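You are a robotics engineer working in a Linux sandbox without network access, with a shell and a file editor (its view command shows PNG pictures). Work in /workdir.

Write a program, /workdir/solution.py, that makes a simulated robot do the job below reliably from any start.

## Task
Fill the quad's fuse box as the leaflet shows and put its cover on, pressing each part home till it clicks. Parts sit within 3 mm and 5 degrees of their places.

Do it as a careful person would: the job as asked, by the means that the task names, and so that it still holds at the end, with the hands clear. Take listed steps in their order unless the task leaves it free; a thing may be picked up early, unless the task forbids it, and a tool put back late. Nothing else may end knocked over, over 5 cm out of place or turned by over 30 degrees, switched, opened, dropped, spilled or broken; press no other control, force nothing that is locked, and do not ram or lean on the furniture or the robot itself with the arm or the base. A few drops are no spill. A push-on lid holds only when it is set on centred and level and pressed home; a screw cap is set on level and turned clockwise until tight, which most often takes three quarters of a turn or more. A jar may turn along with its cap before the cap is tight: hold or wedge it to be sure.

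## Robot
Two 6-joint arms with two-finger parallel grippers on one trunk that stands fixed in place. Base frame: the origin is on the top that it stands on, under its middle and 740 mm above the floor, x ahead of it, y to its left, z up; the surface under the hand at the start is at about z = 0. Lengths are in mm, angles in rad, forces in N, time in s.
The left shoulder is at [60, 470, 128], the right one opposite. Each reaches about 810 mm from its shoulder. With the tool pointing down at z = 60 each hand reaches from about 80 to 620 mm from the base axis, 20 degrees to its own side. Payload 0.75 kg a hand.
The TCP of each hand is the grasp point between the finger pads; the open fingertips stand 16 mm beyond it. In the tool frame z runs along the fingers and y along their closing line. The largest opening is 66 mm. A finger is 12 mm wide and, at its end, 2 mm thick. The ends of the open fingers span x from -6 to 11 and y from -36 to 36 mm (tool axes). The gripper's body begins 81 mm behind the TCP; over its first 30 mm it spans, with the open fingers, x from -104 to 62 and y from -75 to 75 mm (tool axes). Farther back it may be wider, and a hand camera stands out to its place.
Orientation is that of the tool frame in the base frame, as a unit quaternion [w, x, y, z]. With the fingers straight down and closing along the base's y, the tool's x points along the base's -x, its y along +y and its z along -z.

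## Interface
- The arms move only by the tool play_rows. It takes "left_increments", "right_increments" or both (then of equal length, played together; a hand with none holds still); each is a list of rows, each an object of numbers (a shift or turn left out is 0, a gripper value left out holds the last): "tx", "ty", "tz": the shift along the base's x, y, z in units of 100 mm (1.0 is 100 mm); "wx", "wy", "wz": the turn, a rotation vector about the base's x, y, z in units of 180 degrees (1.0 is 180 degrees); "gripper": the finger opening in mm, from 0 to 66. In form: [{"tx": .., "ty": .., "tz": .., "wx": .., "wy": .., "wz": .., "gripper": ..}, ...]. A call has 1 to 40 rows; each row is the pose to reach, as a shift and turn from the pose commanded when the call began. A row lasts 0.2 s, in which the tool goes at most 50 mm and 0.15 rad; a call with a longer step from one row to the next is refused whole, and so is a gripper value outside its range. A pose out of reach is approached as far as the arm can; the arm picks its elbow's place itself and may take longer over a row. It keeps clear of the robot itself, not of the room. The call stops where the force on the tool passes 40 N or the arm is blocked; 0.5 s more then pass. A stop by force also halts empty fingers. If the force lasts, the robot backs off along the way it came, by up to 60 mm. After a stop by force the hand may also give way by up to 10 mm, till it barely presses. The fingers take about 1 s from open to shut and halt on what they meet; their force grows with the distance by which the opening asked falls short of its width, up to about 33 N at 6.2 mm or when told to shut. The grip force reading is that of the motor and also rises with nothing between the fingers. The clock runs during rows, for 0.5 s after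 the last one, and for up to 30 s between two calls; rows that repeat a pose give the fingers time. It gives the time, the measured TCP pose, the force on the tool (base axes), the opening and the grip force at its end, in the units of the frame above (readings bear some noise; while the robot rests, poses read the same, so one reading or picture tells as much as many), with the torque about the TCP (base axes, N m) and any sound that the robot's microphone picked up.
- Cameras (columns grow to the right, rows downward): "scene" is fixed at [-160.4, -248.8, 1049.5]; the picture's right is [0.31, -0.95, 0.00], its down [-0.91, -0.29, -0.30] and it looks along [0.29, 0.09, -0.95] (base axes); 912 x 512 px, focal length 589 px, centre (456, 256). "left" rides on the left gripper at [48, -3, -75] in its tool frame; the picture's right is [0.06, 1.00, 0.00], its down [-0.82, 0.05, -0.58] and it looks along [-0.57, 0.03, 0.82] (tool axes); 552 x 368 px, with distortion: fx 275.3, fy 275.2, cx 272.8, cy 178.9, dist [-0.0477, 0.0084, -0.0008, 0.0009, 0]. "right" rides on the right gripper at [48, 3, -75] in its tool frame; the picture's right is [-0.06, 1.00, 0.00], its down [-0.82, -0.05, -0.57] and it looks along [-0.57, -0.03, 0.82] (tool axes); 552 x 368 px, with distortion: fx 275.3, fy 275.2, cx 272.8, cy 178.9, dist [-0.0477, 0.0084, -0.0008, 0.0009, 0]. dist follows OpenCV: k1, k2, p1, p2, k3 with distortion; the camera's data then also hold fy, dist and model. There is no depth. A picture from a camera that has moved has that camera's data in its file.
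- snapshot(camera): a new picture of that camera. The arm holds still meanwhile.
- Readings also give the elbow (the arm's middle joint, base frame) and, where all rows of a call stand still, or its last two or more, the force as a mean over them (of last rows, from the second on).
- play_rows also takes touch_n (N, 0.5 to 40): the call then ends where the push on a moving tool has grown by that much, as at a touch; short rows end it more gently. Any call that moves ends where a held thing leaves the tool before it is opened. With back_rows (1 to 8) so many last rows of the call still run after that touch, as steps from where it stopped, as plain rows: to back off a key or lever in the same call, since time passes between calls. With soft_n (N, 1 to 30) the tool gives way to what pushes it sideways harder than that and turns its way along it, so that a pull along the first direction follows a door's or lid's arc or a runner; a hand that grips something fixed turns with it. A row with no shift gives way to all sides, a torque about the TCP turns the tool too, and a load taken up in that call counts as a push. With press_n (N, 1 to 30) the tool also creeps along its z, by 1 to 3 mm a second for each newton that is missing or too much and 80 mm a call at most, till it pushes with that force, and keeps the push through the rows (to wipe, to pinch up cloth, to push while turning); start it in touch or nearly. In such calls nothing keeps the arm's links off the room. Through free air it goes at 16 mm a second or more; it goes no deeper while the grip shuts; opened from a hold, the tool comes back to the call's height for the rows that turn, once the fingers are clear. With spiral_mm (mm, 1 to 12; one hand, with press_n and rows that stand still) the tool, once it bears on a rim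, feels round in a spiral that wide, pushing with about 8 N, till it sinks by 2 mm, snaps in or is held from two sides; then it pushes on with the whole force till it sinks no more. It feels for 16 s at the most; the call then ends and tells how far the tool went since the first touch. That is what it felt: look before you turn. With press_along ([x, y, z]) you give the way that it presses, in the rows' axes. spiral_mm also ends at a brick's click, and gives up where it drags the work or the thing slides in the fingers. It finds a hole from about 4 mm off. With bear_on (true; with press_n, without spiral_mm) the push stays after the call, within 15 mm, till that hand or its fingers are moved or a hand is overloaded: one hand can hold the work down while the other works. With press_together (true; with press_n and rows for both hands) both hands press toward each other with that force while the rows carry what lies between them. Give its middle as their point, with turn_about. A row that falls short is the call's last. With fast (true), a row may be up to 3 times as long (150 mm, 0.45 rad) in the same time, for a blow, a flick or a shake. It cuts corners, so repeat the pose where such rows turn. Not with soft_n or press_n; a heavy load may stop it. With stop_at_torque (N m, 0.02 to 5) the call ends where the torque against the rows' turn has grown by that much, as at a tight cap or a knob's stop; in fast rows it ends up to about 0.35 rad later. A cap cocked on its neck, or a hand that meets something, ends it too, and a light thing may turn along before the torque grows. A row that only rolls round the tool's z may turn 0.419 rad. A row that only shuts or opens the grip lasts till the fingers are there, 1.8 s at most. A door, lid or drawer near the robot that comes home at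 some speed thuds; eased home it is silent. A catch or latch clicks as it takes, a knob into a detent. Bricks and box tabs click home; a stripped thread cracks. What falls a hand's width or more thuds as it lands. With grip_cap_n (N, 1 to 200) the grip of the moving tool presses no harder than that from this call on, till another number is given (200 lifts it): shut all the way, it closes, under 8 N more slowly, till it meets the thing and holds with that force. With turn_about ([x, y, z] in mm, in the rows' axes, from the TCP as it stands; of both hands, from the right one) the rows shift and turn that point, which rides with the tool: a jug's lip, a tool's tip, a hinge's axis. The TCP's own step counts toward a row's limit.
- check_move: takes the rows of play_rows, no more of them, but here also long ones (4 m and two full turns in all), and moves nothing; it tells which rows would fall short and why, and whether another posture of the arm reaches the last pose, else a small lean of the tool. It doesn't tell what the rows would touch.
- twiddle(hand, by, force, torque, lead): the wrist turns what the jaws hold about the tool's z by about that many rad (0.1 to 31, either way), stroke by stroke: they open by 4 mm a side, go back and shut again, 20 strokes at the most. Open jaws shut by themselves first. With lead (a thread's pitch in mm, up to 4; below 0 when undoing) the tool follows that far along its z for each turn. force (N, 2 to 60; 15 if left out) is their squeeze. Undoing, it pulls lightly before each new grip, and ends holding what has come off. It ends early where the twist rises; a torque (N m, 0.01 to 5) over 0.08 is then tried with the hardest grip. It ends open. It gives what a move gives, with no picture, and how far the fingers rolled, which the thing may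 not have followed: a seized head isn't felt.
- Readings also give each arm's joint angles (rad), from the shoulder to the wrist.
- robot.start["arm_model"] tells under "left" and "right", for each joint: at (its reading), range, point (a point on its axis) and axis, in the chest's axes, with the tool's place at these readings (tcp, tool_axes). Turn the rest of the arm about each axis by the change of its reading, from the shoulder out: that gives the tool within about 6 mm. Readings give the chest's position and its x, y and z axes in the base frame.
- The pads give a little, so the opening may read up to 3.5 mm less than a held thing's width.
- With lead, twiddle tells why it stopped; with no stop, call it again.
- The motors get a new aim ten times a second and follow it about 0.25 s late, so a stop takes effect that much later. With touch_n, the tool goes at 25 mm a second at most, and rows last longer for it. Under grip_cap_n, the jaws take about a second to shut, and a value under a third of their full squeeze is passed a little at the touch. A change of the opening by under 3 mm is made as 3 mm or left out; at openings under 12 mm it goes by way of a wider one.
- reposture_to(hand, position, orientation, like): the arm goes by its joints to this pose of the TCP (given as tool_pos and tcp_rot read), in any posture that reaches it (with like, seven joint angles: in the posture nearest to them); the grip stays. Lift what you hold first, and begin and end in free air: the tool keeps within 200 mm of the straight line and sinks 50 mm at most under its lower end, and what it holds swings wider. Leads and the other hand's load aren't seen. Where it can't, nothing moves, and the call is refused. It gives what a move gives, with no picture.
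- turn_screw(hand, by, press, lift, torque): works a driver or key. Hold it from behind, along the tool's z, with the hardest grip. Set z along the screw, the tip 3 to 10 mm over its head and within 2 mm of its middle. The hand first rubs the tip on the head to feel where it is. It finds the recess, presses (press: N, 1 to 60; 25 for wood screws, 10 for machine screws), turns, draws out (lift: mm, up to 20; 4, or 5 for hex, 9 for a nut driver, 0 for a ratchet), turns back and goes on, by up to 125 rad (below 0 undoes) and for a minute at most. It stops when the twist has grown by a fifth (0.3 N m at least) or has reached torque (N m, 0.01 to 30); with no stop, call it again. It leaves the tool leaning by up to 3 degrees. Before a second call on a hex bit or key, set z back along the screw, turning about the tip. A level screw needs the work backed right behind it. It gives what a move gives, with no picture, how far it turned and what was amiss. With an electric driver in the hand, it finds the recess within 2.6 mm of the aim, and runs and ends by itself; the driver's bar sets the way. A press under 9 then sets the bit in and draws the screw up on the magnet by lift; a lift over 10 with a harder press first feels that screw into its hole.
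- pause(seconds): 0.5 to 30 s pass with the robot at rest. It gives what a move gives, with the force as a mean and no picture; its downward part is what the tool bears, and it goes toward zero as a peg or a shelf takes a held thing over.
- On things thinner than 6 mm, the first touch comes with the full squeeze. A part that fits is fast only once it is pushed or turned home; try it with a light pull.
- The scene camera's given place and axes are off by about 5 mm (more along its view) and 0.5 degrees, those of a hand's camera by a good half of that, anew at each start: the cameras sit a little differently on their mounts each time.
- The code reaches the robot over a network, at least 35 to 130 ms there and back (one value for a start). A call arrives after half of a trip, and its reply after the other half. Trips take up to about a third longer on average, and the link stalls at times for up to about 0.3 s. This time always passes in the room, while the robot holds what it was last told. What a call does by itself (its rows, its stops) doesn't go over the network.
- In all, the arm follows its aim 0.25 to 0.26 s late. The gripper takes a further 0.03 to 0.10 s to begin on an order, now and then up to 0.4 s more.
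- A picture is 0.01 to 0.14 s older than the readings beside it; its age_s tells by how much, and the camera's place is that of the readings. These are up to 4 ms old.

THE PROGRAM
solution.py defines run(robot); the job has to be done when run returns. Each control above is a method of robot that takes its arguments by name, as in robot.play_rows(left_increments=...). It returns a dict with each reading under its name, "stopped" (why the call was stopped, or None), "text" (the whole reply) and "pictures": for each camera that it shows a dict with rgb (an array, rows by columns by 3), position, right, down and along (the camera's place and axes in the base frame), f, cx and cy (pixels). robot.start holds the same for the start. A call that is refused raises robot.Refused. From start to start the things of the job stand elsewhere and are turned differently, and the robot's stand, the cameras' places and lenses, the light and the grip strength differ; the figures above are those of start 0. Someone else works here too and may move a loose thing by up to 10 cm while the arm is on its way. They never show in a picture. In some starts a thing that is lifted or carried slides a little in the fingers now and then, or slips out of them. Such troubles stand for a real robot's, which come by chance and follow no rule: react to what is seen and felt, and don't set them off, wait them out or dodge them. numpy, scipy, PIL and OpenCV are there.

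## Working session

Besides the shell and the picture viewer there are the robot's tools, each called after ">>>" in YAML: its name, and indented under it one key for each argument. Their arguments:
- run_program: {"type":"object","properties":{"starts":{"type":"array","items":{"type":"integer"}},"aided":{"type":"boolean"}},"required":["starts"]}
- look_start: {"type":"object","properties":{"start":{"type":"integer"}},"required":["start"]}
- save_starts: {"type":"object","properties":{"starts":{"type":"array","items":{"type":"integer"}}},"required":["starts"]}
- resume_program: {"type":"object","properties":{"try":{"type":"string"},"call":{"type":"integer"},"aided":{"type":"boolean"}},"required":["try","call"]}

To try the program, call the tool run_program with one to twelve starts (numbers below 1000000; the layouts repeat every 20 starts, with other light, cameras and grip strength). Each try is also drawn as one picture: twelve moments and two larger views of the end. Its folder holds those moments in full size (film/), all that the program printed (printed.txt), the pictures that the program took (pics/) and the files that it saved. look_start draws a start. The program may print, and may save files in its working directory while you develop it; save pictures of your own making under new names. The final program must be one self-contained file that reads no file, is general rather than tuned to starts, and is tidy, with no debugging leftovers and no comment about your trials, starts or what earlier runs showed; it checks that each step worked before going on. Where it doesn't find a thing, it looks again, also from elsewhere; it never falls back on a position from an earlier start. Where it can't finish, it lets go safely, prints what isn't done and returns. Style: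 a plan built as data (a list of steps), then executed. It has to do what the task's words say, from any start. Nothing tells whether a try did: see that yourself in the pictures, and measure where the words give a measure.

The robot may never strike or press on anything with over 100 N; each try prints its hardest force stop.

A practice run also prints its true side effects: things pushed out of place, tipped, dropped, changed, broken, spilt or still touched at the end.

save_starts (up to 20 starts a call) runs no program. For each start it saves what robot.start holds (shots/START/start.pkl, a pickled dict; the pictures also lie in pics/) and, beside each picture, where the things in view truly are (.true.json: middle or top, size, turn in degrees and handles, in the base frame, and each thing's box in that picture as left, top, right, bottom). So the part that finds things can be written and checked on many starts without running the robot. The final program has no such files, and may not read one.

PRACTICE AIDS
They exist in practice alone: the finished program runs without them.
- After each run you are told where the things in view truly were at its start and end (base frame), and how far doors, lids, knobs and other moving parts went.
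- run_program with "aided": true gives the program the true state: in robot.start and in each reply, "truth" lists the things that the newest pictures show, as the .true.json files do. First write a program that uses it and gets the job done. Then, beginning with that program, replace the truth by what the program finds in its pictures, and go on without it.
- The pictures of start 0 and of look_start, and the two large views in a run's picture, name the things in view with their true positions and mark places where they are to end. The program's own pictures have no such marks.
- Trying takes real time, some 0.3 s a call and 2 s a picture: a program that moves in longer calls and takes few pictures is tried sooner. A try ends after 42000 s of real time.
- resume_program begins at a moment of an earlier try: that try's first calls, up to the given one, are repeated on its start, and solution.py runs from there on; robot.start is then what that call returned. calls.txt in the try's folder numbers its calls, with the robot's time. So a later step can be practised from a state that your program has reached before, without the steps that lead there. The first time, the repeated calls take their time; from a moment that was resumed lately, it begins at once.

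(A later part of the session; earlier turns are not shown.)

>>> run_program:
  starts: [1209,1210,1211,1212,1213,1214,1215,1216,1217,1218,1219,1220]

```text
start 1209: the program ran to its end; ended at 828 s after 533 calls; force stops 0; side effects: none; picture: runs/078_start1209/film.png
truly, at the start (base frame, mm): yellow maxi fuse middle [128.0, 100.0, 23.0], turned -90.0 degrees; green maxi fuse middle [128.0, 220.0, 23.0], turned -90.0 degrees; orange maxi fuse middle [128.0, 60.0, 23.0], turned -90.0 degrees; red maxi fuse middle [128.0, 140.0, 23.0], turned -90.0 degrees; blue maxi fuse middle [128.0, 260.0, 23.0], turned -90.0 degrees; cube relay middle [103.0, -281.0, 26.0], turned -90.0 degrees; cube relay middle [103.0, -339.0, 26.0], turned -90.0 degrees; clear fuse cover middle [238.0, -345.0, 23.0], turned -110.0 degrees; fuse box leaflet middle [440.0, -320.0, 133.0], turned -85.0 degrees; white maxi fuse middle [128.0, 180.0, 23.0], turned -90.0 degrees; flashlight middle [438.0, 485.0, 22.0], turned -35.0 degrees
truly, at the end (base frame, mm): yellow maxi fuse middle [128.0, -47.0, 38.0], turned -90.0 degrees; green maxi fuse middle [129.0, -101.0, 38.0], turned -90.0 degrees; orange maxi fuse middle [129.0, -83.0, 38.0], turned -90.0 degrees; red maxi fuse middle [129.0, -29.0, 38.0], turned -90.0 degrees; blue maxi fuse middle [128.0, -65.0, 37.0], turned -90.0 degrees; cube relay middle [128.0, -129.0, 40.0], turned -90.0 degrees; cube relay middle [128.0, -163.0, 41.0], turned -90.0 degrees; clear fuse cover middle [128.0, -100.0, 40.0], turned -90.0 degrees; fuse box leaflet middle [440.0, -320.0, 133.0], turned -85.0 degrees; flashlight middle [438.0, 485.0, 22.0], turned -35.0 degrees; white maxi fuse middle [128.0, 180.0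, 23.0], turned -90.0 degrees
247 HEARD pop
247 FAULT it sat crooked
The fuse box is filled and covered.
MB 230 cpu 282

start 1210: the program ran to its end; ended at 752 s after 468 calls; force stops 0; side effects: none; picture: runs/078_start1210/film.png
truly, at the start (base frame, mm): yellow maxi fuse middle [128.0, 100.0, 23.0], turned -90.0 degrees; green maxi fuse middle [128.0, 220.0, 23.0], turned -90.0 degrees; orange maxi fuse middle [128.0, 60.0, 23.0], turned -90.0 degrees; red maxi fuse middle [128.0, 140.0, 23.0], turned -90.0 degrees; blue maxi fuse middle [128.0, 260.0, 23.0], turned -90.0 degrees; cube relay middle [103.0, -281.0, 26.0], turned -90.0 degrees; cube relay middle [103.0, -339.0, 26.0], turned -90.0 degrees; clear fuse cover middle [187.0, -325.0, 23.0], turned -76.0 degrees; fuse box leaflet middle [375.0, -326.0, 133.0], turned -86.0 degrees; white maxi fuse middle [128.0, 180.0, 23.0], turned -90.0 degrees; flashlight middle [438.0, 485.0, 22.0], turned -35.0 degrees
truly, at the end (base frame, mm): yellow maxi fuse middle [129.0, -47.0, 38.0], turned -90.0 degrees; green maxi fuse middle [129.0, -101.0, 38.0], turned -90.0 degrees; orange maxi fuse middle [129.0, -83.0, 38.0], turned -90.0 degrees; red maxi fuse middle [129.0, -29.0, 38.0], turned -90.0 degrees; blue maxi fuse middle [128.0, -65.0, 38.0], turned -90.0 degrees; cube relay middle [128.0, -129.0, 40.0], turned -90.0 degrees; cube relay middle [128.0, -163.0, 40.0], turned -90.0 degrees; clear fuse cover middle [128.0, -100.0, 40.0], turned -90.0 degrees; fuse box leaflet middle [375.0, -326.0, 133.0], turned -86.0 degrees; flashlight middle [438.0, 485.0, 22.0], turned -35.0 degrees; white maxi fuse middle [128.0, 180.0, 23.0], turned -90.0 degrees
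The fuse box is filled and covered.
MB 230 cpu 286

start 1211: the program ran to its end; ended at 732 s after 464 calls; force stops 0; side effects: none; picture: runs/078_start1211/film.png
truly, at the start (base frame, mm): yellow maxi fuse middle [278.0, 50.0, 23.0], turned -90.0 degrees; green maxi fuse middle [278.0, 170.0, 23.0], turned -90.0 degrees; orange maxi fuse middle [278.0, 10.0, 23.0], turned -90.0 degrees; red maxi fuse middle [278.0, 90.0, 23.0], turned -90.0 degrees; blue maxi fuse middle [278.0, 210.0, 23.0], turned -90.0 degrees; cube relay middle [253.0, -331.0, 26.0], turned -90.0 degrees; cube relay middle [253.0, -389.0, 26.0], turned -90.0 degrees; clear fuse cover middle [335.0, -393.0, 23.0], turned -84.0 degrees; white maxi fuse middle [278.0, 130.0, 23.0], turned -90.0 degrees; fuse box leaflet middle [559.0, -379.0, 133.0], turned -106.0 degrees
truly, at the end (base frame, mm): yellow maxi fuse middle [278.0, -97.0, 38.0], turned -90.0 degrees; green maxi fuse middle [277.0, -151.0, 38.0], turned -90.0 degrees; orange maxi fuse middle [277.0, -133.0, 38.0], turned -90.0 degrees; red maxi fuse middle [277.0, -79.0, 38.0], turned -90.0 degrees; blue maxi fuse middle [277.0, -115.0, 38.0], turned -90.0 degrees; cube relay middle [278.0, -179.0, 40.0], turned -90.0 degrees; cube relay middle [278.0, -213.0, 41.0], turned -90.0 degrees; clear fuse cover middle [278.0, -150.0, 40.0], turned -90.0 degrees; fuse box leaflet middle [559.0, -379.0, 133.0], turned -106.0 degrees; white maxi fuse middle [278.0, 130.0, 23.0], turned -90.0 degrees
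The fuse box is filled and covered.
MB 231 cpu 274

start 1212: the program ran to its end; ended at 786 s after 484 calls; force stops 0; side effects: none; picture: runs/078_start1212/film.png
truly, at the start (base frame, mm): yellow maxi fuse middle [278.0, 50.0, 23.0], turned -90.0 degrees; green maxi fuse middle [278.0, 170.0, 23.0], turned -90.0 degrees; orange maxi fuse middle [278.0, 10.0, 23.0], turned -90.0 degrees; red maxi fuse middle [278.0, 90.0, 23.0], turned -90.0 degrees; blue maxi fuse middle [278.0, 210.0, 23.0], turned -90.0 degrees; cube relay middle [253.0, -331.0, 26.0], turned -90.0 degrees; cube relay middle [253.0, -389.0, 26.0], turned -90.0 degrees; clear fuse cover middle [330.0, -445.0, 23.0], turned -93.0 degrees; white maxi fuse middle [278.0, 130.0, 23.0], turned -90.0 degrees; fuse box leaflet middle [531.0, -395.0, 133.0], turned -83.0 degrees
truly, at the end (base frame, mm): yellow maxi fuse middle [279.0, -97.0, 38.0], turned -90.0 degrees; green maxi fuse middle [279.0, -151.0, 38.0], turned -90.0 degrees; orange maxi fuse middle [279.0, -133.0, 38.0], turned -90.0 degrees; red maxi fuse middle [278.0, -79.0, 38.0], turned -90.0 degrees; blue maxi fuse middle [279.0, -115.0, 38.0], turned -90.0 degrees; cube relay middle [278.0, -179.0, 41.0], turned -90.0 degrees; cube relay middle [278.0, -213.0, 40.0], turned -90.0 degrees; clear fuse cover middle [278.0, -150.0, 40.0], turned -90.0 degrees; fuse box leaflet middle [531.0, -395.0, 133.0], turned -83.0 degrees; white maxi fuse middle [278.0, 130.0, 23.0], turned -90.0 degrees
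The fuse box is filled and covered.
MB 231 cpu 292

start 1213: the program ran to its end; ended at 757 s after 485 calls; force stops 0; side effects: none; picture: runs/078_start1213/film.png
truly, at the start (base frame, mm): yellow maxi fuse middle [128.0, 100.0, 23.0], turned -90.0 degrees; green maxi fuse middle [128.0, 220.0, 23.0], turned -90.0 degrees; orange maxi fuse middle [128.0, 60.0, 23.0], turned -90.0 degrees; red maxi fuse middle [128.0, 140.0, 23.0], turned -90.0 degrees; blue maxi fuse middle [128.0, 260.0, 23.0], turned -90.0 degrees; cube relay middle [103.0, -281.0, 26.0], turned -90.0 degrees; cube relay middle [103.0, -339.0, 26.0], turned -90.0 degrees; clear fuse cover middle [200.0, -328.0, 23.0], turned -98.0 degrees; fuse box leaflet middle [378.0, -307.0, 133.0], turned -81.0 degrees; white maxi fuse middle [128.0, 180.0, 23.0], turned -90.0 degrees; flashlight middle [438.0, 485.0, 22.0], turned -35.0 degrees
truly, at the end (base frame, mm): yellow maxi fuse middle [129.0, -47.0, 38.0], turned -90.0 degrees; green maxi fuse middle [129.0, -101.0, 38.0], turned -90.0 degrees; orange maxi fuse middle [128.0, -83.0, 38.0], turned -90.0 degrees; red maxi fuse middle [128.0, -29.0, 38.0], turned -90.0 degrees; blue maxi fuse middle [128.0, -65.0, 39.0], turned -90.0 degrees; cube relay middle [128.0, -129.0, 41.0], turned -90.0 degrees; cube relay middle [128.0, -163.0, 40.0], turned -90.0 degrees; clear fuse cover middle [128.0, -100.0, 40.0], turned -90.0 degrees; fuse box leaflet middle [378.0, -307.0, 133.0], turned -81.0 degrees; flashlight middle [438.0, 485.0, 22.0], turned -35.0 degrees; white maxi fuse middle [128.0, 180.0, 23.0], turned -90.0 degrees
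The fuse box is filled and covered.
MB 230 cpu 265

start 1214: the program ran to its end; ended at 877 s after 482 calls; force stops 0; side effects: none; picture: runs/078_start1214/film.png
truly, at the start (base frame, mm): yellow maxi fuse middle [278.0, 50.0, 23.0], turned -90.0 degrees; green maxi fuse middle [278.0, 170.0, 23.0], turned -90.0 degrees; orange maxi fuse middle [278.0, 10.0, 23.0], turned -90.0 degrees; red maxi fuse middle [278.0, 90.0, 23.0], turned -90.0 degrees; blue maxi fuse middle [278.0, 210.0, 23.0], turned -90.0 degrees; cube relay middle [253.0, -331.0, 26.0], turned -90.0 degrees; cube relay middle [253.0, -389.0, 26.0], turned -90.0 degrees; clear fuse cover middle [323.0, -429.0, 23.0], turned -89.0 degrees; white maxi fuse middle [278.0, 130.0, 23.0], turned -90.0 degrees; fuse box leaflet middle [542.0, -398.0, 133.0], turned -88.0 degrees
truly, at the end (base frame, mm): yellow maxi fuse middle [279.0, -97.0, 38.0], turned -90.0 degrees; green maxi fuse middle [279.0, -151.0, 38.0], turned -90.0 degrees; orange maxi fuse middle [279.0, -133.0, 38.0], turned -90.0 degrees; red maxi fuse middle [279.0, -79.0, 37.0], turned -90.0 degrees; blue maxi fuse middle [279.0, -115.0, 38.0], turned -90.0 degrees; cube relay middle [278.0, -179.0, 41.0], turned -90.0 degrees; cube relay middle [278.0, -213.0, 40.0], turned -90.0 degrees; clear fuse cover middle [278.0, -150.0, 40.0], turned -90.0 degrees; fuse box leaflet middle [542.0, -398.0, 133.0], turned -88.0 degrees; white maxi fuse middle [278.0, 130.0, 23.0], turned -90.0 degrees
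The fuse box is filled and covered.
MB 230 cpu 342

start 1215: the program ran to its end; ended at 749 s after 464 calls; force stops 0; side effects: none; picture: runs/078_start1215/film.png
truly, at the start (base frame, mm): yellow maxi fuse middle [128.0, 100.0, 23.0], turned -90.0 degrees; green maxi fuse middle [128.0, 220.0, 23.0], turned -90.0 degrees; orange maxi fuse middle [128.0, 60.0, 23.0], turned -90.0 degrees; red maxi fuse middle [128.0, 140.0, 23.0], turned -90.0 degrees; blue maxi fuse middle [128.0, 260.0, 23.0], turned -90.0 degrees; cube relay middle [103.0, -281.0, 26.0], turned -90.0 degrees; cube relay middle [103.0, -339.0, 26.0], turned -90.0 degrees; clear fuse cover middle [198.0, -312.0, 23.0], turned -87.0 degrees; white maxi fuse middle [128.0, 180.0, 23.0], turned -90.0 degrees; fuse box leaflet middle [389.0, -381.0, 133.0], turned -93.0 degrees; flashlight middle [438.0, 485.0, 22.0], turned -35.0 degrees
truly, at the end (base frame, mm): yellow maxi fuse middle [128.0, -47.0, 38.0], turned -90.0 degrees; green maxi fuse middle [128.0, -101.0, 38.0], turned -90.0 degrees; orange maxi fuse middle [127.0, -83.0, 38.0], turned -90.0 degrees; red maxi fuse middle [128.0, -29.0, 38.0], turned -90.0 degrees; blue maxi fuse middle [128.0, -65.0, 38.0], turned -90.0 degrees; cube relay middle [128.0, -129.0, 41.0], turned -90.0 degrees; cube relay middle [128.0, -163.0, 41.0], turned -90.0 degrees; clear fuse cover middle [128.0, -100.0, 40.0], turned -90.0 degrees; fuse box leaflet middle [389.0, -381.0, 133.0], turned -93.0 degrees; flashlight middle [438.0, 485.0, 22.0], turned -35.0 degrees; white maxi fuse middle [128.0, 180.0, 23.0], turned -90.0 degrees
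The fuse box is filled and covered.
MB 231 cpu 276

start 1216: the program ran to its end; ended at 792 s after 483 calls; force stops 0; side effects: none; picture: runs/078_start1216/film.png
truly, at the start (base frame, mm): yellow maxi fuse middle [278.0, 50.0, 23.0], turned -90.0 degrees; green maxi fuse middle [278.0, 170.0, 23.0], turned -90.0 degrees; orange maxi fuse middle [278.0, 10.0, 23.0], turned -90.0 degrees; red maxi fuse middle [278.0, 90.0, 23.0], turned -90.0 degrees; blue maxi fuse middle [278.0, 210.0, 23.0], turned -90.0 degrees; cube relay middle [253.0, -331.0, 26.0], turned -90.0 degrees; cube relay middle [253.0, -389.0, 26.0], turned -90.0 degrees; clear fuse cover middle [318.0, -385.0, 23.0], turned -93.0 degrees; white maxi fuse middle [278.0, 130.0, 23.0], turned -90.0 degrees; fuse box leaflet middle [515.0, -390.0, 133.0], turned -85.0 degrees
truly, at the end (base frame, mm): yellow maxi fuse middle [278.0, -97.0, 38.0], turned -90.0 degrees; green maxi fuse middle [279.0, -151.0, 38.0], turned -90.0 degrees; orange maxi fuse middle [279.0, -133.0, 38.0], turned -90.0 degrees; red maxi fuse middle [279.0, -79.0, 38.0], turned -90.0 degrees; blue maxi fuse middle [279.0, -115.0, 38.0], turned -90.0 degrees; cube relay middle [278.0, -179.0, 41.0], turned -90.0 degrees; cube relay middle [278.0, -213.0, 40.0], turned -90.0 degrees; clear fuse cover middle [278.0, -150.0, 40.0], turned -90.0 degrees; fuse box leaflet middle [515.0, -390.0, 133.0], turned -85.0 degrees; white maxi fuse middle [278.0, 130.0, 23.0], turned -90.0 degrees
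The fuse box is filled and covered.
MB 230 cpu 276

start 1217: the program ran to its end; ended at 782 s after 513 calls; force stops 0; side effects: none; picture: runs/078_start1217/film.png
truly, at the start (base frame, mm): yellow maxi fuse middle [128.0, 100.0, 23.0], turned -90.0 degrees; green maxi fuse middle [128.0, 220.0, 23.0], turned -90.0 degrees; orange maxi fuse middle [128.0, 60.0, 23.0], turned -90.0 degrees; red maxi fuse middle [128.0, 140.0, 23.0], turned -90.0 degrees; blue maxi fuse middle [128.0, 260.0, 23.0], turned -90.0 degrees; cube relay middle [103.0, -281.0, 26.0], turned -90.0 degrees; cube relay middle [103.0, -339.0, 26.0], turned -90.0 degrees; clear fuse cover middle [210.0, -322.0, 23.0], turned -101.0 degrees; fuse box leaflet middle [396.0, -373.0, 133.0], turned -94.0 degrees; white maxi fuse middle [128.0, 180.0, 23.0], turned -90.0 degrees; flashlight middle [438.0, 485.0, 22.0], turned -35.0 degrees
truly, at the end (base frame, mm): yellow maxi fuse middle [129.0, -47.0, 38.0], turned -90.0 degrees; green maxi fuse middle [129.0, -101.0, 38.0], turned -90.0 degrees; orange maxi fuse middle [129.0, -83.0, 38.0], turned -90.0 degrees; red maxi fuse middle [129.0, -29.0, 39.0], turned -90.0 degrees; blue maxi fuse middle [129.0, -65.0, 38.0], turned -90.0 degrees; cube relay middle [128.0, -129.0, 41.0], turned -90.0 degrees; cube relay middle [128.0, -163.0, 41.0], turned -90.0 degrees; clear fuse cover middle [128.0, -100.0, 40.0], turned -90.0 degrees; fuse box leaflet middle [396.0, -373.0, 133.0], turned -94.0 degrees; flashlight middle [438.0, 485.0, 22.0], turned -35.0 degrees; white maxi fuse middle [128.0, 180.0, 23.0], turned -90.0 degrees
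384 FAULT the hand doesn't get there
The fuse box is filled and covered.
MB 231 cpu 273

start 1218: the program ran to its end; ended at 839 s after 559 calls; force stops 0; side effects: none; picture: runs/078_start1218/film.png
truly, at the start (base frame, mm): yellow maxi fuse middle [128.0, 100.0, 23.0], turned -90.0 degrees; green maxi fuse middle [128.0, 220.0, 23.0], turned -90.0 degrees; orange maxi fuse middle [128.0, 60.0, 23.0], turned -90.0 degrees; red maxi fuse middle [128.0, 140.0, 23.0], turned -90.0 degrees; blue maxi fuse middle [128.0, 260.0, 23.0], turned -90.0 degrees; cube relay middle [103.0, -281.0, 26.0], turned -90.0 degrees; cube relay middle [103.0, -339.0, 26.0], turned -90.0 degrees; clear fuse cover middle [194.0, -379.0, 23.0], turned -77.0 degrees; fuse box leaflet middle [396.0, -316.0, 133.0], turned -90.0 degrees; white maxi fuse middle [128.0, 180.0, 23.0], turned -90.0 degrees; flashlight middle [438.0, 485.0, 22.0], turned -35.0 degrees
truly, at the end (base frame, mm): yellow maxi fuse middle [128.0, -47.0, 38.0], turned -90.0 degrees; green maxi fuse middle [129.0, -101.0, 38.0], turned -90.0 degrees; orange maxi fuse middle [128.0, -83.0, 38.0], turned -90.0 degrees; red maxi fuse middle [128.0, -29.0, 38.0], turned -90.0 degrees; blue maxi fuse middle [129.0, -65.0, 38.0], turned -90.0 degrees; cube relay middle [128.0, -129.0, 40.0], turned -90.0 degrees; cube relay middle [128.0, -163.0, 40.0], turned -90.0 degrees; clear fuse cover middle [128.0, -100.0, 40.0], turned -90.0 degrees; fuse box leaflet middle [396.0, -316.0, 133.0], turned -90.0 degrees; flashlight middle [438.0, 485.0, 22.0], turned -35.0 degrees; white maxi fuse middle [128.0, 180.0, 23.0], turned -90.0 degrees
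471 FAULT it isn't held as it has to be
The fuse box is filled and covered.
MB 231 cpu 278

start 1219: the program ran to its end; ended at 742 s after 479 calls; force stops 0; side effects: none; picture: runs/078_start1219/film.png
truly, at the start (base frame, mm): yellow maxi fuse middle [128.0, 100.0, 23.0], turned -90.0 degrees; green maxi fuse middle [128.0, 220.0, 23.0], turned -90.0 degrees; orange maxi fuse middle [128.0, 60.0, 23.0], turned -90.0 degrees; red maxi fuse middle [128.0, 140.0, 23.0], turned -90.0 degrees; blue maxi fuse middle [128.0, 260.0, 23.0], turned -90.0 degrees; cube relay middle [103.0, -281.0, 26.0], turned -90.0 degrees; cube relay middle [103.0, -339.0, 26.0], turned -90.0 degrees; clear fuse cover middle [194.0, -374.0, 23.0], turned -85.0 degrees; fuse box leaflet middle [381.0, -296.0, 133.0], turned -99.0 degrees; white maxi fuse middle [128.0, 180.0, 23.0], turned -90.0 degrees; flashlight middle [438.0, 485.0, 22.0], turned -35.0 degrees
truly, at the end (base frame, mm): yellow maxi fuse middle [128.0, -47.0, 37.0], turned -90.0 degrees; green maxi fuse middle [128.0, -101.0, 38.0], turned -90.0 degrees; orange maxi fuse middle [129.0, -83.0, 38.0], turned -90.0 degrees; red maxi fuse middle [128.0, -29.0, 39.0], turned -90.0 degrees; blue maxi fuse middle [128.0, -65.0, 38.0], turned -90.0 degrees; cube relay middle [128.0, -129.0, 40.0], turned -90.0 degrees; cube relay middle [128.0, -163.0, 41.0], turned -90.0 degrees; clear fuse cover middle [128.0, -100.0, 40.0], turned -90.0 degrees; fuse box leaflet middle [381.0, -296.0, 133.0], turned -99.0 degrees; flashlight middle [438.0, 485.0, 22.0], turned -35.0 degrees; white maxi fuse middle [128.0, 180.0, 23.0], turned -90.0 degrees
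The fuse box is filled and covered.
MB 231 cpu 263

start 1220: the program ran to its end; ended at 727 s after 473 calls; force stops 0; side effects: none; picture: runs/078_start1220/film.png
truly, at the start (base frame, mm): yellow maxi fuse middle [128.0, 100.0, 23.0], turned -90.0 degrees; green maxi fuse middle [128.0, 220.0, 23.0], turned -90.0 degrees; orange maxi fuse middle [128.0, 60.0, 23.0], turned -90.0 degrees; red maxi fuse middle [128.0, 140.0, 23.0], turned -90.0 degrees; blue maxi fuse middle [128.0, 260.0, 23.0], turned -90.0 degrees; cube relay middle [103.0, -281.0, 26.0], turned -90.0 degrees; cube relay middle [103.0, -339.0, 26.0], turned -90.0 degrees; clear fuse cover middle [194.0, -312.0, 23.0], turned -105.0 degrees; fuse box leaflet middle [396.0, -359.0, 133.0], turned -79.0 degrees; white maxi fuse middle [128.0, 180.0, 23.0], turned -90.0 degrees; flashlight middle [438.0, 485.0, 22.0], turned -35.0 degrees
truly, at the end (base frame, mm): yellow maxi fuse middle [127.0, -47.0, 38.0], turned -90.0 degrees; green maxi fuse middle [128.0, -101.0, 38.0], turned -90.0 degrees; orange maxi fuse middle [127.0, -83.0, 38.0], turned -90.0 degrees; red maxi fuse middle [127.0, -29.0, 39.0], turned -90.0 degrees; blue maxi fuse middle [127.0, -65.0, 38.0], turned -90.0 degrees; cube relay middle [128.0, -129.0, 40.0], turned -90.0 degrees; cube relay middle [128.0, -163.0, 41.0], turned -90.0 degrees; clear fuse cover middle [128.0, -100.0, 40.0], turned -90.0 degrees; fuse box leaflet middle [396.0, -359.0, 133.0], turned -79.0 degrees; flashlight middle [438.0, 485.0, 22.0], turned -35.0 degrees; white maxi fuse middle [128.0, 180.0, 23.0], turned -90.0 degrees
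The fuse box is filled and covered.
MB 231 cpu 259
```

```bash
cd /workdir && grep -B12 -A22 "fault" runs/078_start1218/notes.txt | cut -c1-150; echo; grep -B10 -A8 "fault" runs/078_start1209/notes.txt | cut -c1-150
```

```text
420 sink [-0.7 2.4] [-0.7 2.5] h -2.1 [-0.4 0. -0.6] [ 3. 4. 19.] snap
421 relaxed [-0.9 2.7] h -2.4 [-0.3 0.1 -0.6] [-0. 3. 4.]
422 feel lamps relay s 0.80 S [ 0. 1.2 1.3 0.9 -0.3 -0.3] 27.0
422 clicked [-0.9 2.8] h -2.4 [-0.1 0.1 -0.7] [-0. 3. 4.]
427 survey cover None None [(np.float64(0.73), 183, -376)]
429 survey cover left (220, 250, 15) [(np.float64(0.59), 327, -182)]
432 survey cover right (220, 250, 15) []
435 survey cover left (220, 50, 0) [(np.float64(0.72), 205, -392), (np.float64(0.72), 205, -395)]
459 see cover m 0.97 w 18 sl 0/0 [ 17.4 -29.7 5.4 -0.5 0.4 -0.3]
462 see cover m 0.93 w 4 sl 0/0 [-3.2 4.4 1.2 -2.3 0.6 -0.2]
464 see cover m 0.93 w 4 sl 0/0 [ 1.6 2.2 1.2 -0.6 -0.1 0.2]
471 feel cover s 0.90 [ 0.2 -0.5 0. 1.4 0.2 0.4] 49.0
471 fault it isn't held as it has to be
479 sink [0. 0.] [-1.1 -1.8] h 19.0 [-0.1 0. 0.1] [0. 1. 0.]
480 sink [0. 0.] [1. 1.3] h 19.3 [ 0.3 -0.3 -0.1] [-2. -3. -0.]
481 sink [0. 0.] [-1. -0.3] h 18.6 [-0. 0.5 0. ] [-0. 0. 0.]
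482 sink [0. 0.] [-0.2 -0.3] h 18.4 [-0.3 0. -0.2] [ 0. -0. 1.]
483 sink [0. 0.] [0. 0.4] h 16.3 [0.1 0.1 0.5] [-0. 0. 1.]
484 sink [0. 0.] [ 0.6 -1.1] h 14.9 [-0.1 -0.3 -0.2] [-0. 0. 1.]
485 sink [0. 0.] [0.4 0.9] h 14.6 [ 0.1 -0. -0.1] [-2. -2. -1.]
486 sink [0. 0.] [-1.7 -1.8] h 12.4 [-0.2 0.3 -0.1] [0. 0. 1.]
487 sink [0. 0.] [-0. 1.] h 12.3 [0.1 0.1 0.1] [-1. -3. -0.]
488 sink [0. 0.] [ 0. -0.4] h 11.7 [-0.2 -0.1 0. ] [-0. 1. 1.]
489 sink [0. 0.] [0.5 0. ] h 10.7 [0.1 0.1 0.1] [-0. 0. 1.]
490 sink [0.4 0. ] [0.5 0.1] h 8.8 [ 0. -0.3 -0.1] [1. 0. 1.]
491 sink [0.4 0.1] [-0.7 -0.6] h 6.0 [0.1 0.1 0.1] [-0. 0. 1.]
492 sink [-0.2 -0.2] [-0.4 -0.7] h 5.1 [0. 0.2 0.1] [-1. -2. 6.]
493 sink [-0.1 -0.2] [-0.4 -0.3] h 4.9 [-0.4 -0.2 -0.1] [-2. -4. 9.]
494 sink [-0.1 -0.1] [-0.4 -0.2] h 4.7 [-0.3 -0.2 -0.1] [-3. -4. 17.]
502 see fuse box m 2.21 w 4 sl 0/0 [ 2.2 -3. -2.5 0.8 -0. -0.5]
505 see cover m 0.93 w 4 sl 0/0 [-8.4 -4. -2.7 0.6 0.4 -0.7]
508 see cover m 0.97 w 4 sl 0/0 [ 0.7 4.7 0.2 0. -0.2 0.4]
511 see cover m 0.94 w 4 sl 0/0 [ 1. 1.9 0.4 -0.1 -0. 0.1]
518 feel cover s 0.96 [-0.2 -0.6 0.2 -0.4 0.1 -0. ] 49.0
518 lifted [ 39.3 -218.9] h 32.5 [ 0.6 1.2 12.8] [ 0. 1. -5.]

237 sink [-0.4 2. ] [-0.6 1.3] h 3.5 [-0.1 -0.1 -0.1] [-2. -8. 8.]
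238 sink [-0.4 1.3] [-0.6 1.3] h 3.3 [-0.1 -0.1 -0.1] [-3. 3. 15.]
239 sink [-0.4 1.3] [-0.7 1.1] h 2.8 [-0.1 0.1 -0.1] [-3. 3. 18.]
240 sink [-0.5 1.2] [-0.6 1. ] h 2.8 [-0.1 -0.1 -0.1] [-4. 7. 17.]
241 sink [-0.4 1.1] [-0.7 1.1] h 2.8 [0.2 0.2 0.1] [-4. 9. 19.]
242 sink [-0.5 1.2] [-0.6 1. ] h 2.6 [-0.2 -0. -0.1] [-3. -7. 16.]
243 sink [-0.5 1. ] [-0.6 0.9] h -1.3 [0.3 0. 0.3] [-4. 6. 20.] snap
244 relaxed [-0.4 0.8] h -1.5 [ 0.1 -0.1 0.1] [ 0. -5. 7.]
245 feel orange fuse s 0.72 [-0.1 -0.7 -2.4 -2. 0.2 -0.4] 28.1
245 clicked [-0.4 -0.7] h -0.5 [-3.9 -0.2 -0.1] [ 0. -5. 7.]
247 fault it sat crooked
253 feel orange fuse s 0.74 S [ 0.1 -0.9 -2.9 -1.3 0. -0.3] 28.1
253 see fuse box m 2.77 w 2.5 sl 8/8 [ 1.1 0.1 -0.2 -0. -0.1 0.3]
253 hover [-0. -0.2] h 64.3 [ 0. 0.2 -0.3] [ 0. -5. 0.]
255 feel orange fuse s 0.76 S [-0.1 -0.7 -2.2 -2.2 0.1 -0.3] 28.1
255 see fuse box m 2.92 w 2.5 sl 8/8 [-0.6 0.1 0.3 0.1 -0.1 -0. ]
255 hover [1.5 1.2] h 45.8 [-0.1 -0. 0.3] [ 2. -8. 1.]
258 feel orange fuse s 0.77 S [-0.1 -0.6 -2. -2.4 0.1 -0.4] 28.1
258 see fuse box m 2.99 w 1 sl 10/10 [-0.5 -0.3 0.1 -0.1 0.1 -0.1]
```

>>> run_program:
  starts: [1221,1222,1223,1224,1225,1226,1227,1228,1229,1230,1231,1232]

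```text
start 1221: the program ran to its end; ended at 789 s after 487 calls; force stops 0; side effects: none; picture: runs/079_start1221/film.png
truly, at the start (base frame, mm): yellow maxi fuse middle [128.0, 100.0, 23.0], turned -90.0 degrees; green maxi fuse middle [128.0, 220.0, 23.0], turned -90.0 degrees; orange maxi fuse middle [128.0, 60.0, 23.0], turned -90.0 degrees; red maxi fuse middle [128.0, 140.0, 23.0], turned -90.0 degrees; blue maxi fuse middle [128.0, 260.0, 23.0], turned -90.0 degrees; cube relay middle [103.0, -281.0, 26.0], turned -90.0 degrees; cube relay middle [103.0, -339.0, 26.0], turned -90.0 degrees; clear fuse cover middle [215.0, -375.0, 23.0], turned -84.0 degrees; fuse box leaflet middle [383.0, -355.0, 133.0], turned -84.0 degrees; white maxi fuse middle [128.0, 180.0, 23.0], turned -90.0 degrees; flashlight middle [438.0, 485.0, 22.0], turned -35.0 degrees
truly, at the end (base frame, mm): yellow maxi fuse middle [128.0, -47.0, 38.0], turned -90.0 degrees; green maxi fuse middle [128.0, -101.0, 38.0], turned -90.0 degrees; orange maxi fuse middle [128.0, -83.0, 37.0], turned -90.0 degrees; red maxi fuse middle [129.0, -29.0, 37.0], turned -90.0 degrees; blue maxi fuse middle [128.0, -65.0, 38.0], turned -90.0 degrees; cube relay middle [128.0, -129.0, 40.0], turned -90.0 degrees; cube relay middle [128.0, -163.0, 40.0], turned -90.0 degrees; clear fuse cover middle [128.0, -100.0, 40.0], turned -90.0 degrees; fuse box leaflet middle [383.0, -355.0, 133.0], turned -84.0 degrees; flashlight middle [438.0, 485.0, 22.0], turned -35.0 degrees; white maxi fuse middle [128.0, 180.0, 23.0], turned -90.0 degrees
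The fuse box is filled and covered.
MB 230 cpu 283

start 1222: the program ran to its end; ended at 823 s after 499 calls; force stops 0; side effects: none; picture: runs/079_start1222/film.png
truly, at the start (base frame, mm): yellow maxi fuse middle [128.0, 100.0, 23.0], turned -90.0 degrees; green maxi fuse middle [128.0, 220.0, 23.0], turned -90.0 degrees; orange maxi fuse middle [128.0, 60.0, 23.0], turned -90.0 degrees; red maxi fuse middle [128.0, 140.0, 23.0], turned -90.0 degrees; blue maxi fuse middle [128.0, 260.0, 23.0], turned -90.0 degrees; cube relay middle [103.0, -281.0, 26.0], turned -90.0 degrees; cube relay middle [103.0, -339.0, 26.0], turned -90.0 degrees; clear fuse cover middle [212.0, -307.0, 23.0], turned -95.0 degrees; fuse box leaflet middle [412.0, -336.0, 133.0], turned -76.0 degrees; white maxi fuse middle [128.0, 180.0, 23.0], turned -90.0 degrees; flashlight middle [438.0, 485.0, 22.0], turned -35.0 degrees
truly, at the end (base frame, mm): yellow maxi fuse middle [128.0, -47.0, 38.0], turned -90.0 degrees; green maxi fuse middle [128.0, -101.0, 38.0], turned -90.0 degrees; orange maxi fuse middle [128.0, -83.0, 38.0], turned -90.0 degrees; red maxi fuse middle [128.0, -29.0, 38.0], turned -90.0 degrees; blue maxi fuse middle [128.0, -65.0, 38.0], turned -90.0 degrees; cube relay middle [128.0, -129.0, 41.0], turned -90.0 degrees; cube relay middle [128.0, -163.0, 41.0], turned -90.0 degrees; clear fuse cover middle [128.0, -100.0, 40.0], turned -90.0 degrees; fuse box leaflet middle [412.0, -336.0, 133.0], turned -76.0 degrees; flashlight middle [438.0, 485.0, 22.0], turned -35.0 degrees; white maxi fuse middle [128.0, 180.0, 23.0], turned -90.0 degrees
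The fuse box is filled and covered.
MB 231 cpu 289

start 1223: the program ran to its end; ended at 799 s after 519 calls; force stops 0; side effects: none; picture: runs/079_start1223/film.png
truly, at the start (base frame, mm): yellow maxi fuse middle [128.0, 100.0, 23.0], turned -90.0 degrees; green maxi fuse middle [128.0, 220.0, 23.0], turned -90.0 degrees; orange maxi fuse middle [128.0, 60.0, 23.0], turned -90.0 degrees; red maxi fuse middle [128.0, 140.0, 23.0], turned -90.0 degrees; blue maxi fuse middle [128.0, 260.0, 23.0], turned -90.0 degrees; cube relay middle [103.0, -281.0, 26.0], turned -90.0 degrees; cube relay middle [103.0, -339.0, 26.0], turned -90.0 degrees; clear fuse cover middle [197.0, -316.0, 23.0], turned -91.0 degrees; fuse box leaflet middle [404.0, -342.0, 133.0], turned -82.0 degrees; white maxi fuse middle [128.0, 180.0, 23.0], turned -90.0 degrees; flashlight middle [438.0, 485.0, 22.0], turned -35.0 degrees
truly, at the end (base frame, mm): yellow maxi fuse middle [127.0, -47.0, 38.0], turned -90.0 degrees; green maxi fuse middle [127.0, -101.0, 38.0], turned -90.0 degrees; orange maxi fuse middle [127.0, -83.0, 38.0], turned -90.0 degrees; red maxi fuse middle [128.0, -29.0, 38.0], turned -90.0 degrees; blue maxi fuse middle [127.0, -65.0, 38.0], turned -90.0 degrees; cube relay middle [128.0, -129.0, 40.0], turned -90.0 degrees; cube relay middle [128.0, -163.0, 40.0], turned -90.0 degrees; clear fuse cover middle [128.0, -100.0, 40.0], turned -90.0 degrees; fuse box leaflet middle [404.0, -342.0, 133.0], turned -82.0 degrees; flashlight middle [438.0, 485.0, 22.0], turned -35.0 degrees; white maxi fuse middle [128.0, 180.0, 23.0], turned -90.0 degrees
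298 FAULT it doesn't find its way in
The fuse box is filled and covered.
MB 231 cpu 280

start 1224: the program ran to its end; ended at 843 s after 502 calls; force stops 0; side effects: none; picture: runs/079_start1224/film.png
truly, at the start (base frame, mm): yellow maxi fuse middle [128.0, 100.0, 23.0], turned -90.0 degrees; green maxi fuse middle [128.0, 220.0, 23.0], turned -90.0 degrees; orange maxi fuse middle [128.0, 60.0, 23.0], turned -90.0 degrees; red maxi fuse middle [128.0, 140.0, 23.0], turned -90.0 degrees; blue maxi fuse middle [128.0, 260.0, 23.0], turned -90.0 degrees; cube relay middle [103.0, -281.0, 26.0], turned -90.0 degrees; cube relay middle [103.0, -339.0, 26.0], turned -90.0 degrees; clear fuse cover middle [209.0, -307.0, 23.0], turned -77.0 degrees; fuse box leaflet middle [423.0, -333.0, 133.0], turned -78.0 degrees; white maxi fuse middle [128.0, 180.0, 23.0], turned -90.0 degrees; flashlight middle [438.0, 485.0, 22.0], turned -35.0 degrees
truly, at the end (base frame, mm): yellow maxi fuse middle [128.0, -47.0, 38.0], turned -90.0 degrees; green maxi fuse middle [127.0, -101.0, 38.0], turned -90.0 degrees; orange maxi fuse middle [127.0, -83.0, 38.0], turned -90.0 degrees; red maxi fuse middle [127.0, -29.0, 38.0], turned -90.0 degrees; blue maxi fuse middle [127.0, -65.0, 38.0], turned -90.0 degrees; cube relay middle [128.0, -129.0, 40.0], turned -90.0 degrees; cube relay middle [128.0, -163.0, 41.0], turned -90.0 degrees; clear fuse cover middle [128.0, -100.0, 40.0], turned -90.0 degrees; fuse box leaflet middle [423.0, -333.0, 133.0], turned -78.0 degrees; flashlight middle [438.0, 485.0, 22.0], turned -35.0 degrees; white maxi fuse middle [128.0, 180.0, 23.0], turned -90.0 degrees
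464 FAULT it caught on the box's edge
The fuse box is filled and covered.
MB 230 cpu 285

start 1225: the program ran to its end; ended at 840 s after 526 calls; force stops 0; side effects: none; picture: runs/079_start1225/film.png
truly, at the start (base frame, mm): yellow maxi fuse middle [228.0, 100.0, 23.0], turned -90.0 degrees; green maxi fuse middle [228.0, 220.0, 23.0], turned -90.0 degrees; orange maxi fuse middle [228.0, 60.0, 23.0], turned -90.0 degrees; red maxi fuse middle [228.0, 140.0, 23.0], turned -90.0 degrees; blue maxi fuse middle [228.0, 260.0, 23.0], turned -90.0 degrees; cube relay middle [203.0, -281.0, 26.0], turned -90.0 degrees; cube relay middle [203.0, -339.0, 26.0], turned -90.0 degrees; clear fuse cover middle [274.0, -357.0, 23.0], turned -98.0 degrees; white maxi fuse middle [228.0, 180.0, 23.0], turned -90.0 degrees; fuse box leaflet middle [502.0, -354.0, 133.0], turned -79.0 degrees
truly, at the end (base frame, mm): yellow maxi fuse middle [228.0, -47.0, 38.0], turned -90.0 degrees; green maxi fuse middle [229.0, -101.0, 38.0], turned -90.0 degrees; orange maxi fuse middle [228.0, -83.0, 38.0], turned -90.0 degrees; red maxi fuse middle [228.0, -29.0, 38.0], turned -90.0 degrees; blue maxi fuse middle [228.0, -65.0, 38.0], turned -90.0 degrees; cube relay middle [228.0, -129.0, 40.0], turned -90.0 degrees; cube relay middle [228.0, -163.0, 40.0], turned -90.0 degrees; clear fuse cover middle [228.0, -100.0, 40.0], turned -90.0 degrees; fuse box leaflet middle [502.0, -354.0, 133.0], turned -79.0 degrees; white maxi fuse middle [228.0, 180.0, 23.0], turned -90.0 degrees
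65 HEARD pop
65 FAULT it sat crooked
321 HEARD pop
321 FAULT it sat crooked
The fuse box is filled and covered.
MB 230 cpu 298

start 1226: the program ran to its end; ended at 834 s after 494 calls; force stops 0; side effects: none; picture: runs/079_start1226/film.png
truly, at the start (base frame, mm): yellow maxi fuse middle [128.0, 100.0, 23.0], turned -90.0 degrees; green maxi fuse middle [128.0, 220.0, 23.0], turned -90.0 degrees; orange maxi fuse middle [128.0, 60.0, 23.0], turned -90.0 degrees; red maxi fuse middle [128.0, 140.0, 23.0], turned -90.0 degrees; blue maxi fuse middle [128.0, 260.0, 23.0], turned -90.0 degrees; cube relay middle [103.0, -281.0, 26.0], turned -90.0 degrees; cube relay middle [103.0, -339.0, 26.0], turned -90.0 degrees; clear fuse cover middle [198.0, -269.0, 23.0], turned -105.0 degrees; fuse box leaflet middle [377.0, -332.0, 133.0], turned -87.0 degrees; white maxi fuse middle [128.0, 180.0, 23.0], turned -90.0 degrees
truly, at the end (base frame, mm): yellow maxi fuse middle [128.0, -47.0, 38.0], turned -90.0 degrees; green maxi fuse middle [128.0, -101.0, 39.0], turned -90.0 degrees; orange maxi fuse middle [128.0, -83.0, 38.0], turned -90.0 degrees; red maxi fuse middle [129.0, -29.0, 38.0], turned -90.0 degrees; blue maxi fuse middle [128.0, -65.0, 38.0], turned -90.0 degrees; cube relay middle [128.0, -129.0, 40.0], turned -89.0 degrees; cube relay middle [128.0, -163.0, 41.0], turned -90.0 degrees; clear fuse cover middle [128.0, -100.0, 40.0], turned -90.0 degrees; fuse box leaflet middle [377.0, -332.0, 133.0], turned -87.0 degrees; flashlight middle [438.0, 485.0, 22.0], turned -35.0 degrees; white maxi fuse middle [128.0, 180.0, 23.0], turned -90.0 degrees
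273 HEARD pop
273 FAULT it sat crooked
The fuse box is filled and covered.
MB 230 cpu 290

start 1227: the program ran to its end; ended at 748 s after 489 calls; force stops 0; side effects: none; picture: runs/079_start1227/film.png
truly, at the start (base frame, mm): yellow maxi fuse middle [128.0, 100.0, 23.0], turned -90.0 degrees; green maxi fuse middle [128.0, 220.0, 23.0], turned -90.0 degrees; orange maxi fuse middle [128.0, 60.0, 23.0], turned -90.0 degrees; red maxi fuse middle [128.0, 140.0, 23.0], turned -90.0 degrees; blue maxi fuse middle [128.0, 260.0, 23.0], turned -90.0 degrees; cube relay middle [103.0, -281.0, 26.0], turned -90.0 degrees; cube relay middle [103.0, -339.0, 26.0], turned -90.0 degrees; clear fuse cover middle [212.0, -279.0, 23.0], turned -100.0 degrees; fuse box leaflet middle [373.0, -312.0, 133.0], turned -91.0 degrees; white maxi fuse middle [128.0, 180.0, 23.0], turned -90.0 degrees; flashlight middle [438.0, 485.0, 22.0], turned -35.0 degrees
truly, at the end (base frame, mm): yellow maxi fuse middle [129.0, -47.0, 38.0], turned -90.0 degrees; green maxi fuse middle [129.0, -101.0, 38.0], turned -90.0 degrees; orange maxi fuse middle [129.0, -83.0, 38.0], turned -90.0 degrees; red maxi fuse middle [129.0, -29.0, 38.0], turned -90.0 degrees; blue maxi fuse middle [129.0, -65.0, 37.0], turned -90.0 degrees; cube relay middle [128.0, -129.0, 40.0], turned -90.0 degrees; cube relay middle [128.0, -163.0, 40.0], turned -89.0 degrees; clear fuse cover middle [128.0, -100.0, 40.0], turned -90.0 degrees; fuse box leaflet middle [373.0, -312.0, 133.0], turned -91.0 degrees; flashlight middle [438.0, 485.0, 22.0], turned -35.0 degrees; white maxi fuse middle [128.0, 180.0, 23.0], turned -90.0 degrees
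The fuse box is filled and covered.
MB 231 cpu 261

start 1228: the program ran to its end; ended at 825 s after 498 calls; force stops 0; side effects: none; picture: runs/079_start1228/film.png
truly, at the start (base frame, mm): yellow maxi fuse middle [128.0, 100.0, 23.0], turned -90.0 degrees; green maxi fuse middle [128.0, 220.0, 23.0], turned -90.0 degrees; orange maxi fuse middle [128.0, 60.0, 23.0], turned -90.0 degrees; red maxi fuse middle [128.0, 140.0, 23.0], turned -90.0 degrees; blue maxi fuse middle [128.0, 260.0, 23.0], turned -90.0 degrees; cube relay middle [103.0, -281.0, 26.0], turned -90.0 degrees; cube relay middle [103.0, -339.0, 26.0], turned -90.0 degrees; clear fuse cover middle [248.0, -317.0, 23.0], turned -104.0 degrees; fuse box leaflet middle [420.0, -343.0, 133.0], turned -91.0 degrees; white maxi fuse middle [128.0, 180.0, 23.0], turned -90.0 degrees; flashlight middle [438.0, 485.0, 22.0], turned -35.0 degrees
truly, at the end (base frame, mm): yellow maxi fuse middle [127.0, -47.0, 39.0], turned -90.0 degrees; green maxi fuse middle [127.0, -101.0, 38.0], turned -90.0 degrees; orange maxi fuse middle [128.0, -83.0, 38.0], turned -90.0 degrees; red maxi fuse middle [127.0, -29.0, 37.0], turned -90.0 degrees; blue maxi fuse middle [127.0, -65.0, 38.0], turned -90.0 degrees; cube relay middle [128.0, -129.0, 40.0], turned -90.0 degrees; cube relay middle [128.0, -163.0, 41.0], turned -90.0 degrees; clear fuse cover middle [128.0, -100.0, 40.0], turned -90.0 degrees; fuse box leaflet middle [420.0, -343.0, 133.0], turned -91.0 degrees; flashlight middle [438.0, 485.0, 22.0], turned -35.0 degrees; white maxi fuse middle [128.0, 180.0, 23.0], turned -90.0 degrees
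The fuse box is filled and covered.
MB 230 cpu 276

start 1229: the program ran to its end; ended at 777 s after 472 calls; force stops 0; side effects: none; picture: runs/079_start1229/film.png
truly, at the start (base frame, mm): yellow maxi fuse middle [128.0, 100.0, 23.0], turned -90.0 degrees; green maxi fuse middle [128.0, 220.0, 23.0], turned -90.0 degrees; orange maxi fuse middle [128.0, 60.0, 23.0], turned -90.0 degrees; red maxi fuse middle [128.0, 140.0, 23.0], turned -90.0 degrees; blue maxi fuse middle [128.0, 260.0, 23.0], turned -90.0 degrees; cube relay middle [103.0, -281.0, 26.0], turned -90.0 degrees; cube relay middle [103.0, -339.0, 26.0], turned -90.0 degrees; clear fuse cover middle [238.0, -345.0, 23.0], turned -110.0 degrees; fuse box leaflet middle [440.0, -320.0, 133.0], turned -85.0 degrees; white maxi fuse middle [128.0, 180.0, 23.0], turned -90.0 degrees; flashlight middle [438.0, 485.0, 22.0], turned -35.0 degrees
truly, at the end (base frame, mm): yellow maxi fuse middle [129.0, -47.0, 38.0], turned -90.0 degrees; green maxi fuse middle [128.0, -101.0, 38.0], turned -90.0 degrees; orange maxi fuse middle [129.0, -83.0, 38.0], turned -90.0 degrees; red maxi fuse middle [129.0, -29.0, 38.0], turned -90.0 degrees; blue maxi fuse middle [129.0, -65.0, 38.0], turned -90.0 degrees; cube relay middle [128.0, -128.0, 41.0], turned -90.0 degrees; cube relay middle [128.0, -163.0, 41.0], turned -90.0 degrees; clear fuse cover middle [128.0, -100.0, 40.0], turned -90.0 degrees; fuse box leaflet middle [440.0, -320.0, 133.0], turned -85.0 degrees; flashlight middle [438.0, 485.0, 22.0], turned -35.0 degrees; white maxi fuse middle [128.0, 180.0, 23.0], turned -90.0 degrees
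The fuse box is filled and covered.
MB 230 cpu 260

start 1230: the program ran to its end; ended at 973 s after 570 calls; force stops 0; side effects: none; picture: runs/079_start1230/film.png
truly, at the start (base frame, mm): yellow maxi fuse middle [128.0, 100.0, 23.0], turned -90.0 degrees; green maxi fuse middle [128.0, 220.0, 23.0], turned -90.0 degrees; orange maxi fuse middle [128.0, 60.0, 23.0], turned -90.0 degrees; red maxi fuse middle [128.0, 140.0, 23.0], turned -90.0 degrees; blue maxi fuse middle [128.0, 260.0, 23.0], turned -90.0 degrees; cube relay middle [103.0, -281.0, 26.0], turned -90.0 degrees; cube relay middle [103.0, -339.0, 26.0], turned -90.0 degrees; clear fuse cover middle [187.0, -325.0, 23.0], turned -76.0 degrees; fuse box leaflet middle [375.0, -326.0, 133.0], turned -86.0 degrees; white maxi fuse middle [128.0, 180.0, 23.0], turned -90.0 degrees; flashlight middle [438.0, 485.0, 22.0], turned -35.0 degrees
truly, at the end (base frame, mm): yellow maxi fuse middle [129.0, -47.0, 39.0], turned -90.0 degrees; green maxi fuse middle [128.0, -101.0, 38.0], turned -90.0 degrees; orange maxi fuse middle [128.0, -83.0, 38.0], turned -90.0 degrees; red maxi fuse middle [128.0, -29.0, 38.0], turned -90.0 degrees; blue maxi fuse middle [129.0, -65.0, 38.0], turned -90.0 degrees; cube relay middle [128.0, -129.0, 41.0], turned -90.0 degrees; cube relay middle [128.0, -163.0, 41.0], turned -90.0 degrees; clear fuse cover middle [128.0, -100.0, 40.0], turned -90.0 degrees; fuse box leaflet middle [375.0, -326.0, 133.0], turned -86.0 degrees; flashlight middle [438.0, 485.0, 22.0], turned -35.0 degrees; white maxi fuse middle [128.0, 180.0, 23.0], turned -90.0 degrees
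27 FAULT the fuse rack isn't where it was seen
68 FAULT the fuse rack isn't where it was seen
The fuse box is filled and covered.
MB 230 cpu 354

start 1231: the program ran to its end; ended at 744 s after 470 calls; force stops 0; side effects: none; picture: runs/079_start1231/film.png
truly, at the start (base frame, mm): yellow maxi fuse middle [278.0, 50.0, 23.0], turned -90.0 degrees; green maxi fuse middle [278.0, 170.0, 23.0], turned -90.0 degrees; orange maxi fuse middle [278.0, 10.0, 23.0], turned -90.0 degrees; red maxi fuse middle [278.0, 90.0, 23.0], turned -90.0 degrees; blue maxi fuse middle [278.0, 210.0, 23.0], turned -90.0 degrees; cube relay middle [253.0, -331.0, 26.0], turned -90.0 degrees; cube relay middle [253.0, -389.0, 26.0], turned -90.0 degrees; clear fuse cover middle [335.0, -393.0, 23.0], turned -84.0 degrees; white maxi fuse middle [278.0, 130.0, 23.0], turned -90.0 degrees; fuse box leaflet middle [559.0, -379.0, 133.0], turned -106.0 degrees
truly, at the end (base frame, mm): yellow maxi fuse middle [277.0, -97.0, 38.0], turned -90.0 degrees; green maxi fuse middle [277.0, -151.0, 38.0], turned -90.0 degrees; orange maxi fuse middle [278.0, -133.0, 37.0], turned -90.0 degrees; red maxi fuse middle [278.0, -79.0, 38.0], turned -90.0 degrees; blue maxi fuse middle [278.0, -115.0, 38.0], turned -90.0 degrees; cube relay middle [278.0, -179.0, 41.0], turned -90.0 degrees; cube relay middle [278.0, -213.0, 40.0], turned -90.0 degrees; clear fuse cover middle [278.0, -150.0, 40.0], turned -90.0 degrees; fuse box leaflet middle [559.0, -379.0, 133.0], turned -106.0 degrees; white maxi fuse middle [278.0, 130.0, 23.0], turned -90.0 degrees
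The fuse box is filled and covered.
MB 231 cpu 276

start 1232: the program ran to its end; ended at 835 s after 499 calls; force stops 0; side effects: none; picture: runs/079_start1232/film.png
truly, at the start (base frame, mm): yellow maxi fuse middle [278.0, 50.0, 23.0], turned -90.0 degrees; green maxi fuse middle [278.0, 170.0, 23.0], turned -90.0 degrees; orange maxi fuse middle [278.0, 10.0, 23.0], turned -90.0 degrees; red maxi fuse middle [278.0, 90.0, 23.0], turned -90.0 degrees; blue maxi fuse middle [278.0, 210.0, 23.0], turned -90.0 degrees; cube relay middle [253.0, -331.0, 26.0], turned -90.0 degrees; cube relay middle [253.0, -389.0, 26.0], turned -90.0 degrees; clear fuse cover middle [330.0, -445.0, 23.0], turned -93.0 degrees; white maxi fuse middle [278.0, 130.0, 23.0], turned -90.0 degrees; fuse box leaflet middle [531.0, -395.0, 133.0], turned -83.0 degrees
truly, at the end (base frame, mm): yellow maxi fuse middle [278.0, -97.0, 38.0], turned -90.0 degrees; green maxi fuse middle [278.0, -151.0, 38.0], turned -90.0 degrees; orange maxi fuse middle [279.0, -133.0, 37.0], turned -90.0 degrees; red maxi fuse middle [278.0, -79.0, 38.0], turned -90.0 degrees; blue maxi fuse middle [278.0, -115.0, 38.0], turned -90.0 degrees; cube relay middle [278.0, -179.0, 40.0], turned -90.0 degrees; cube relay middle [278.0, -212.0, 41.0], turned -90.0 degrees; clear fuse cover middle [278.0, -150.0, 40.0], turned -90.0 degrees; fuse box leaflet middle [531.0, -395.0, 133.0], turned -83.0 degrees; white maxi fuse middle [278.0, 130.0, 23.0], turned -90.0 degrees
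The fuse box is filled and covered.
MB 231 cpu 296
```

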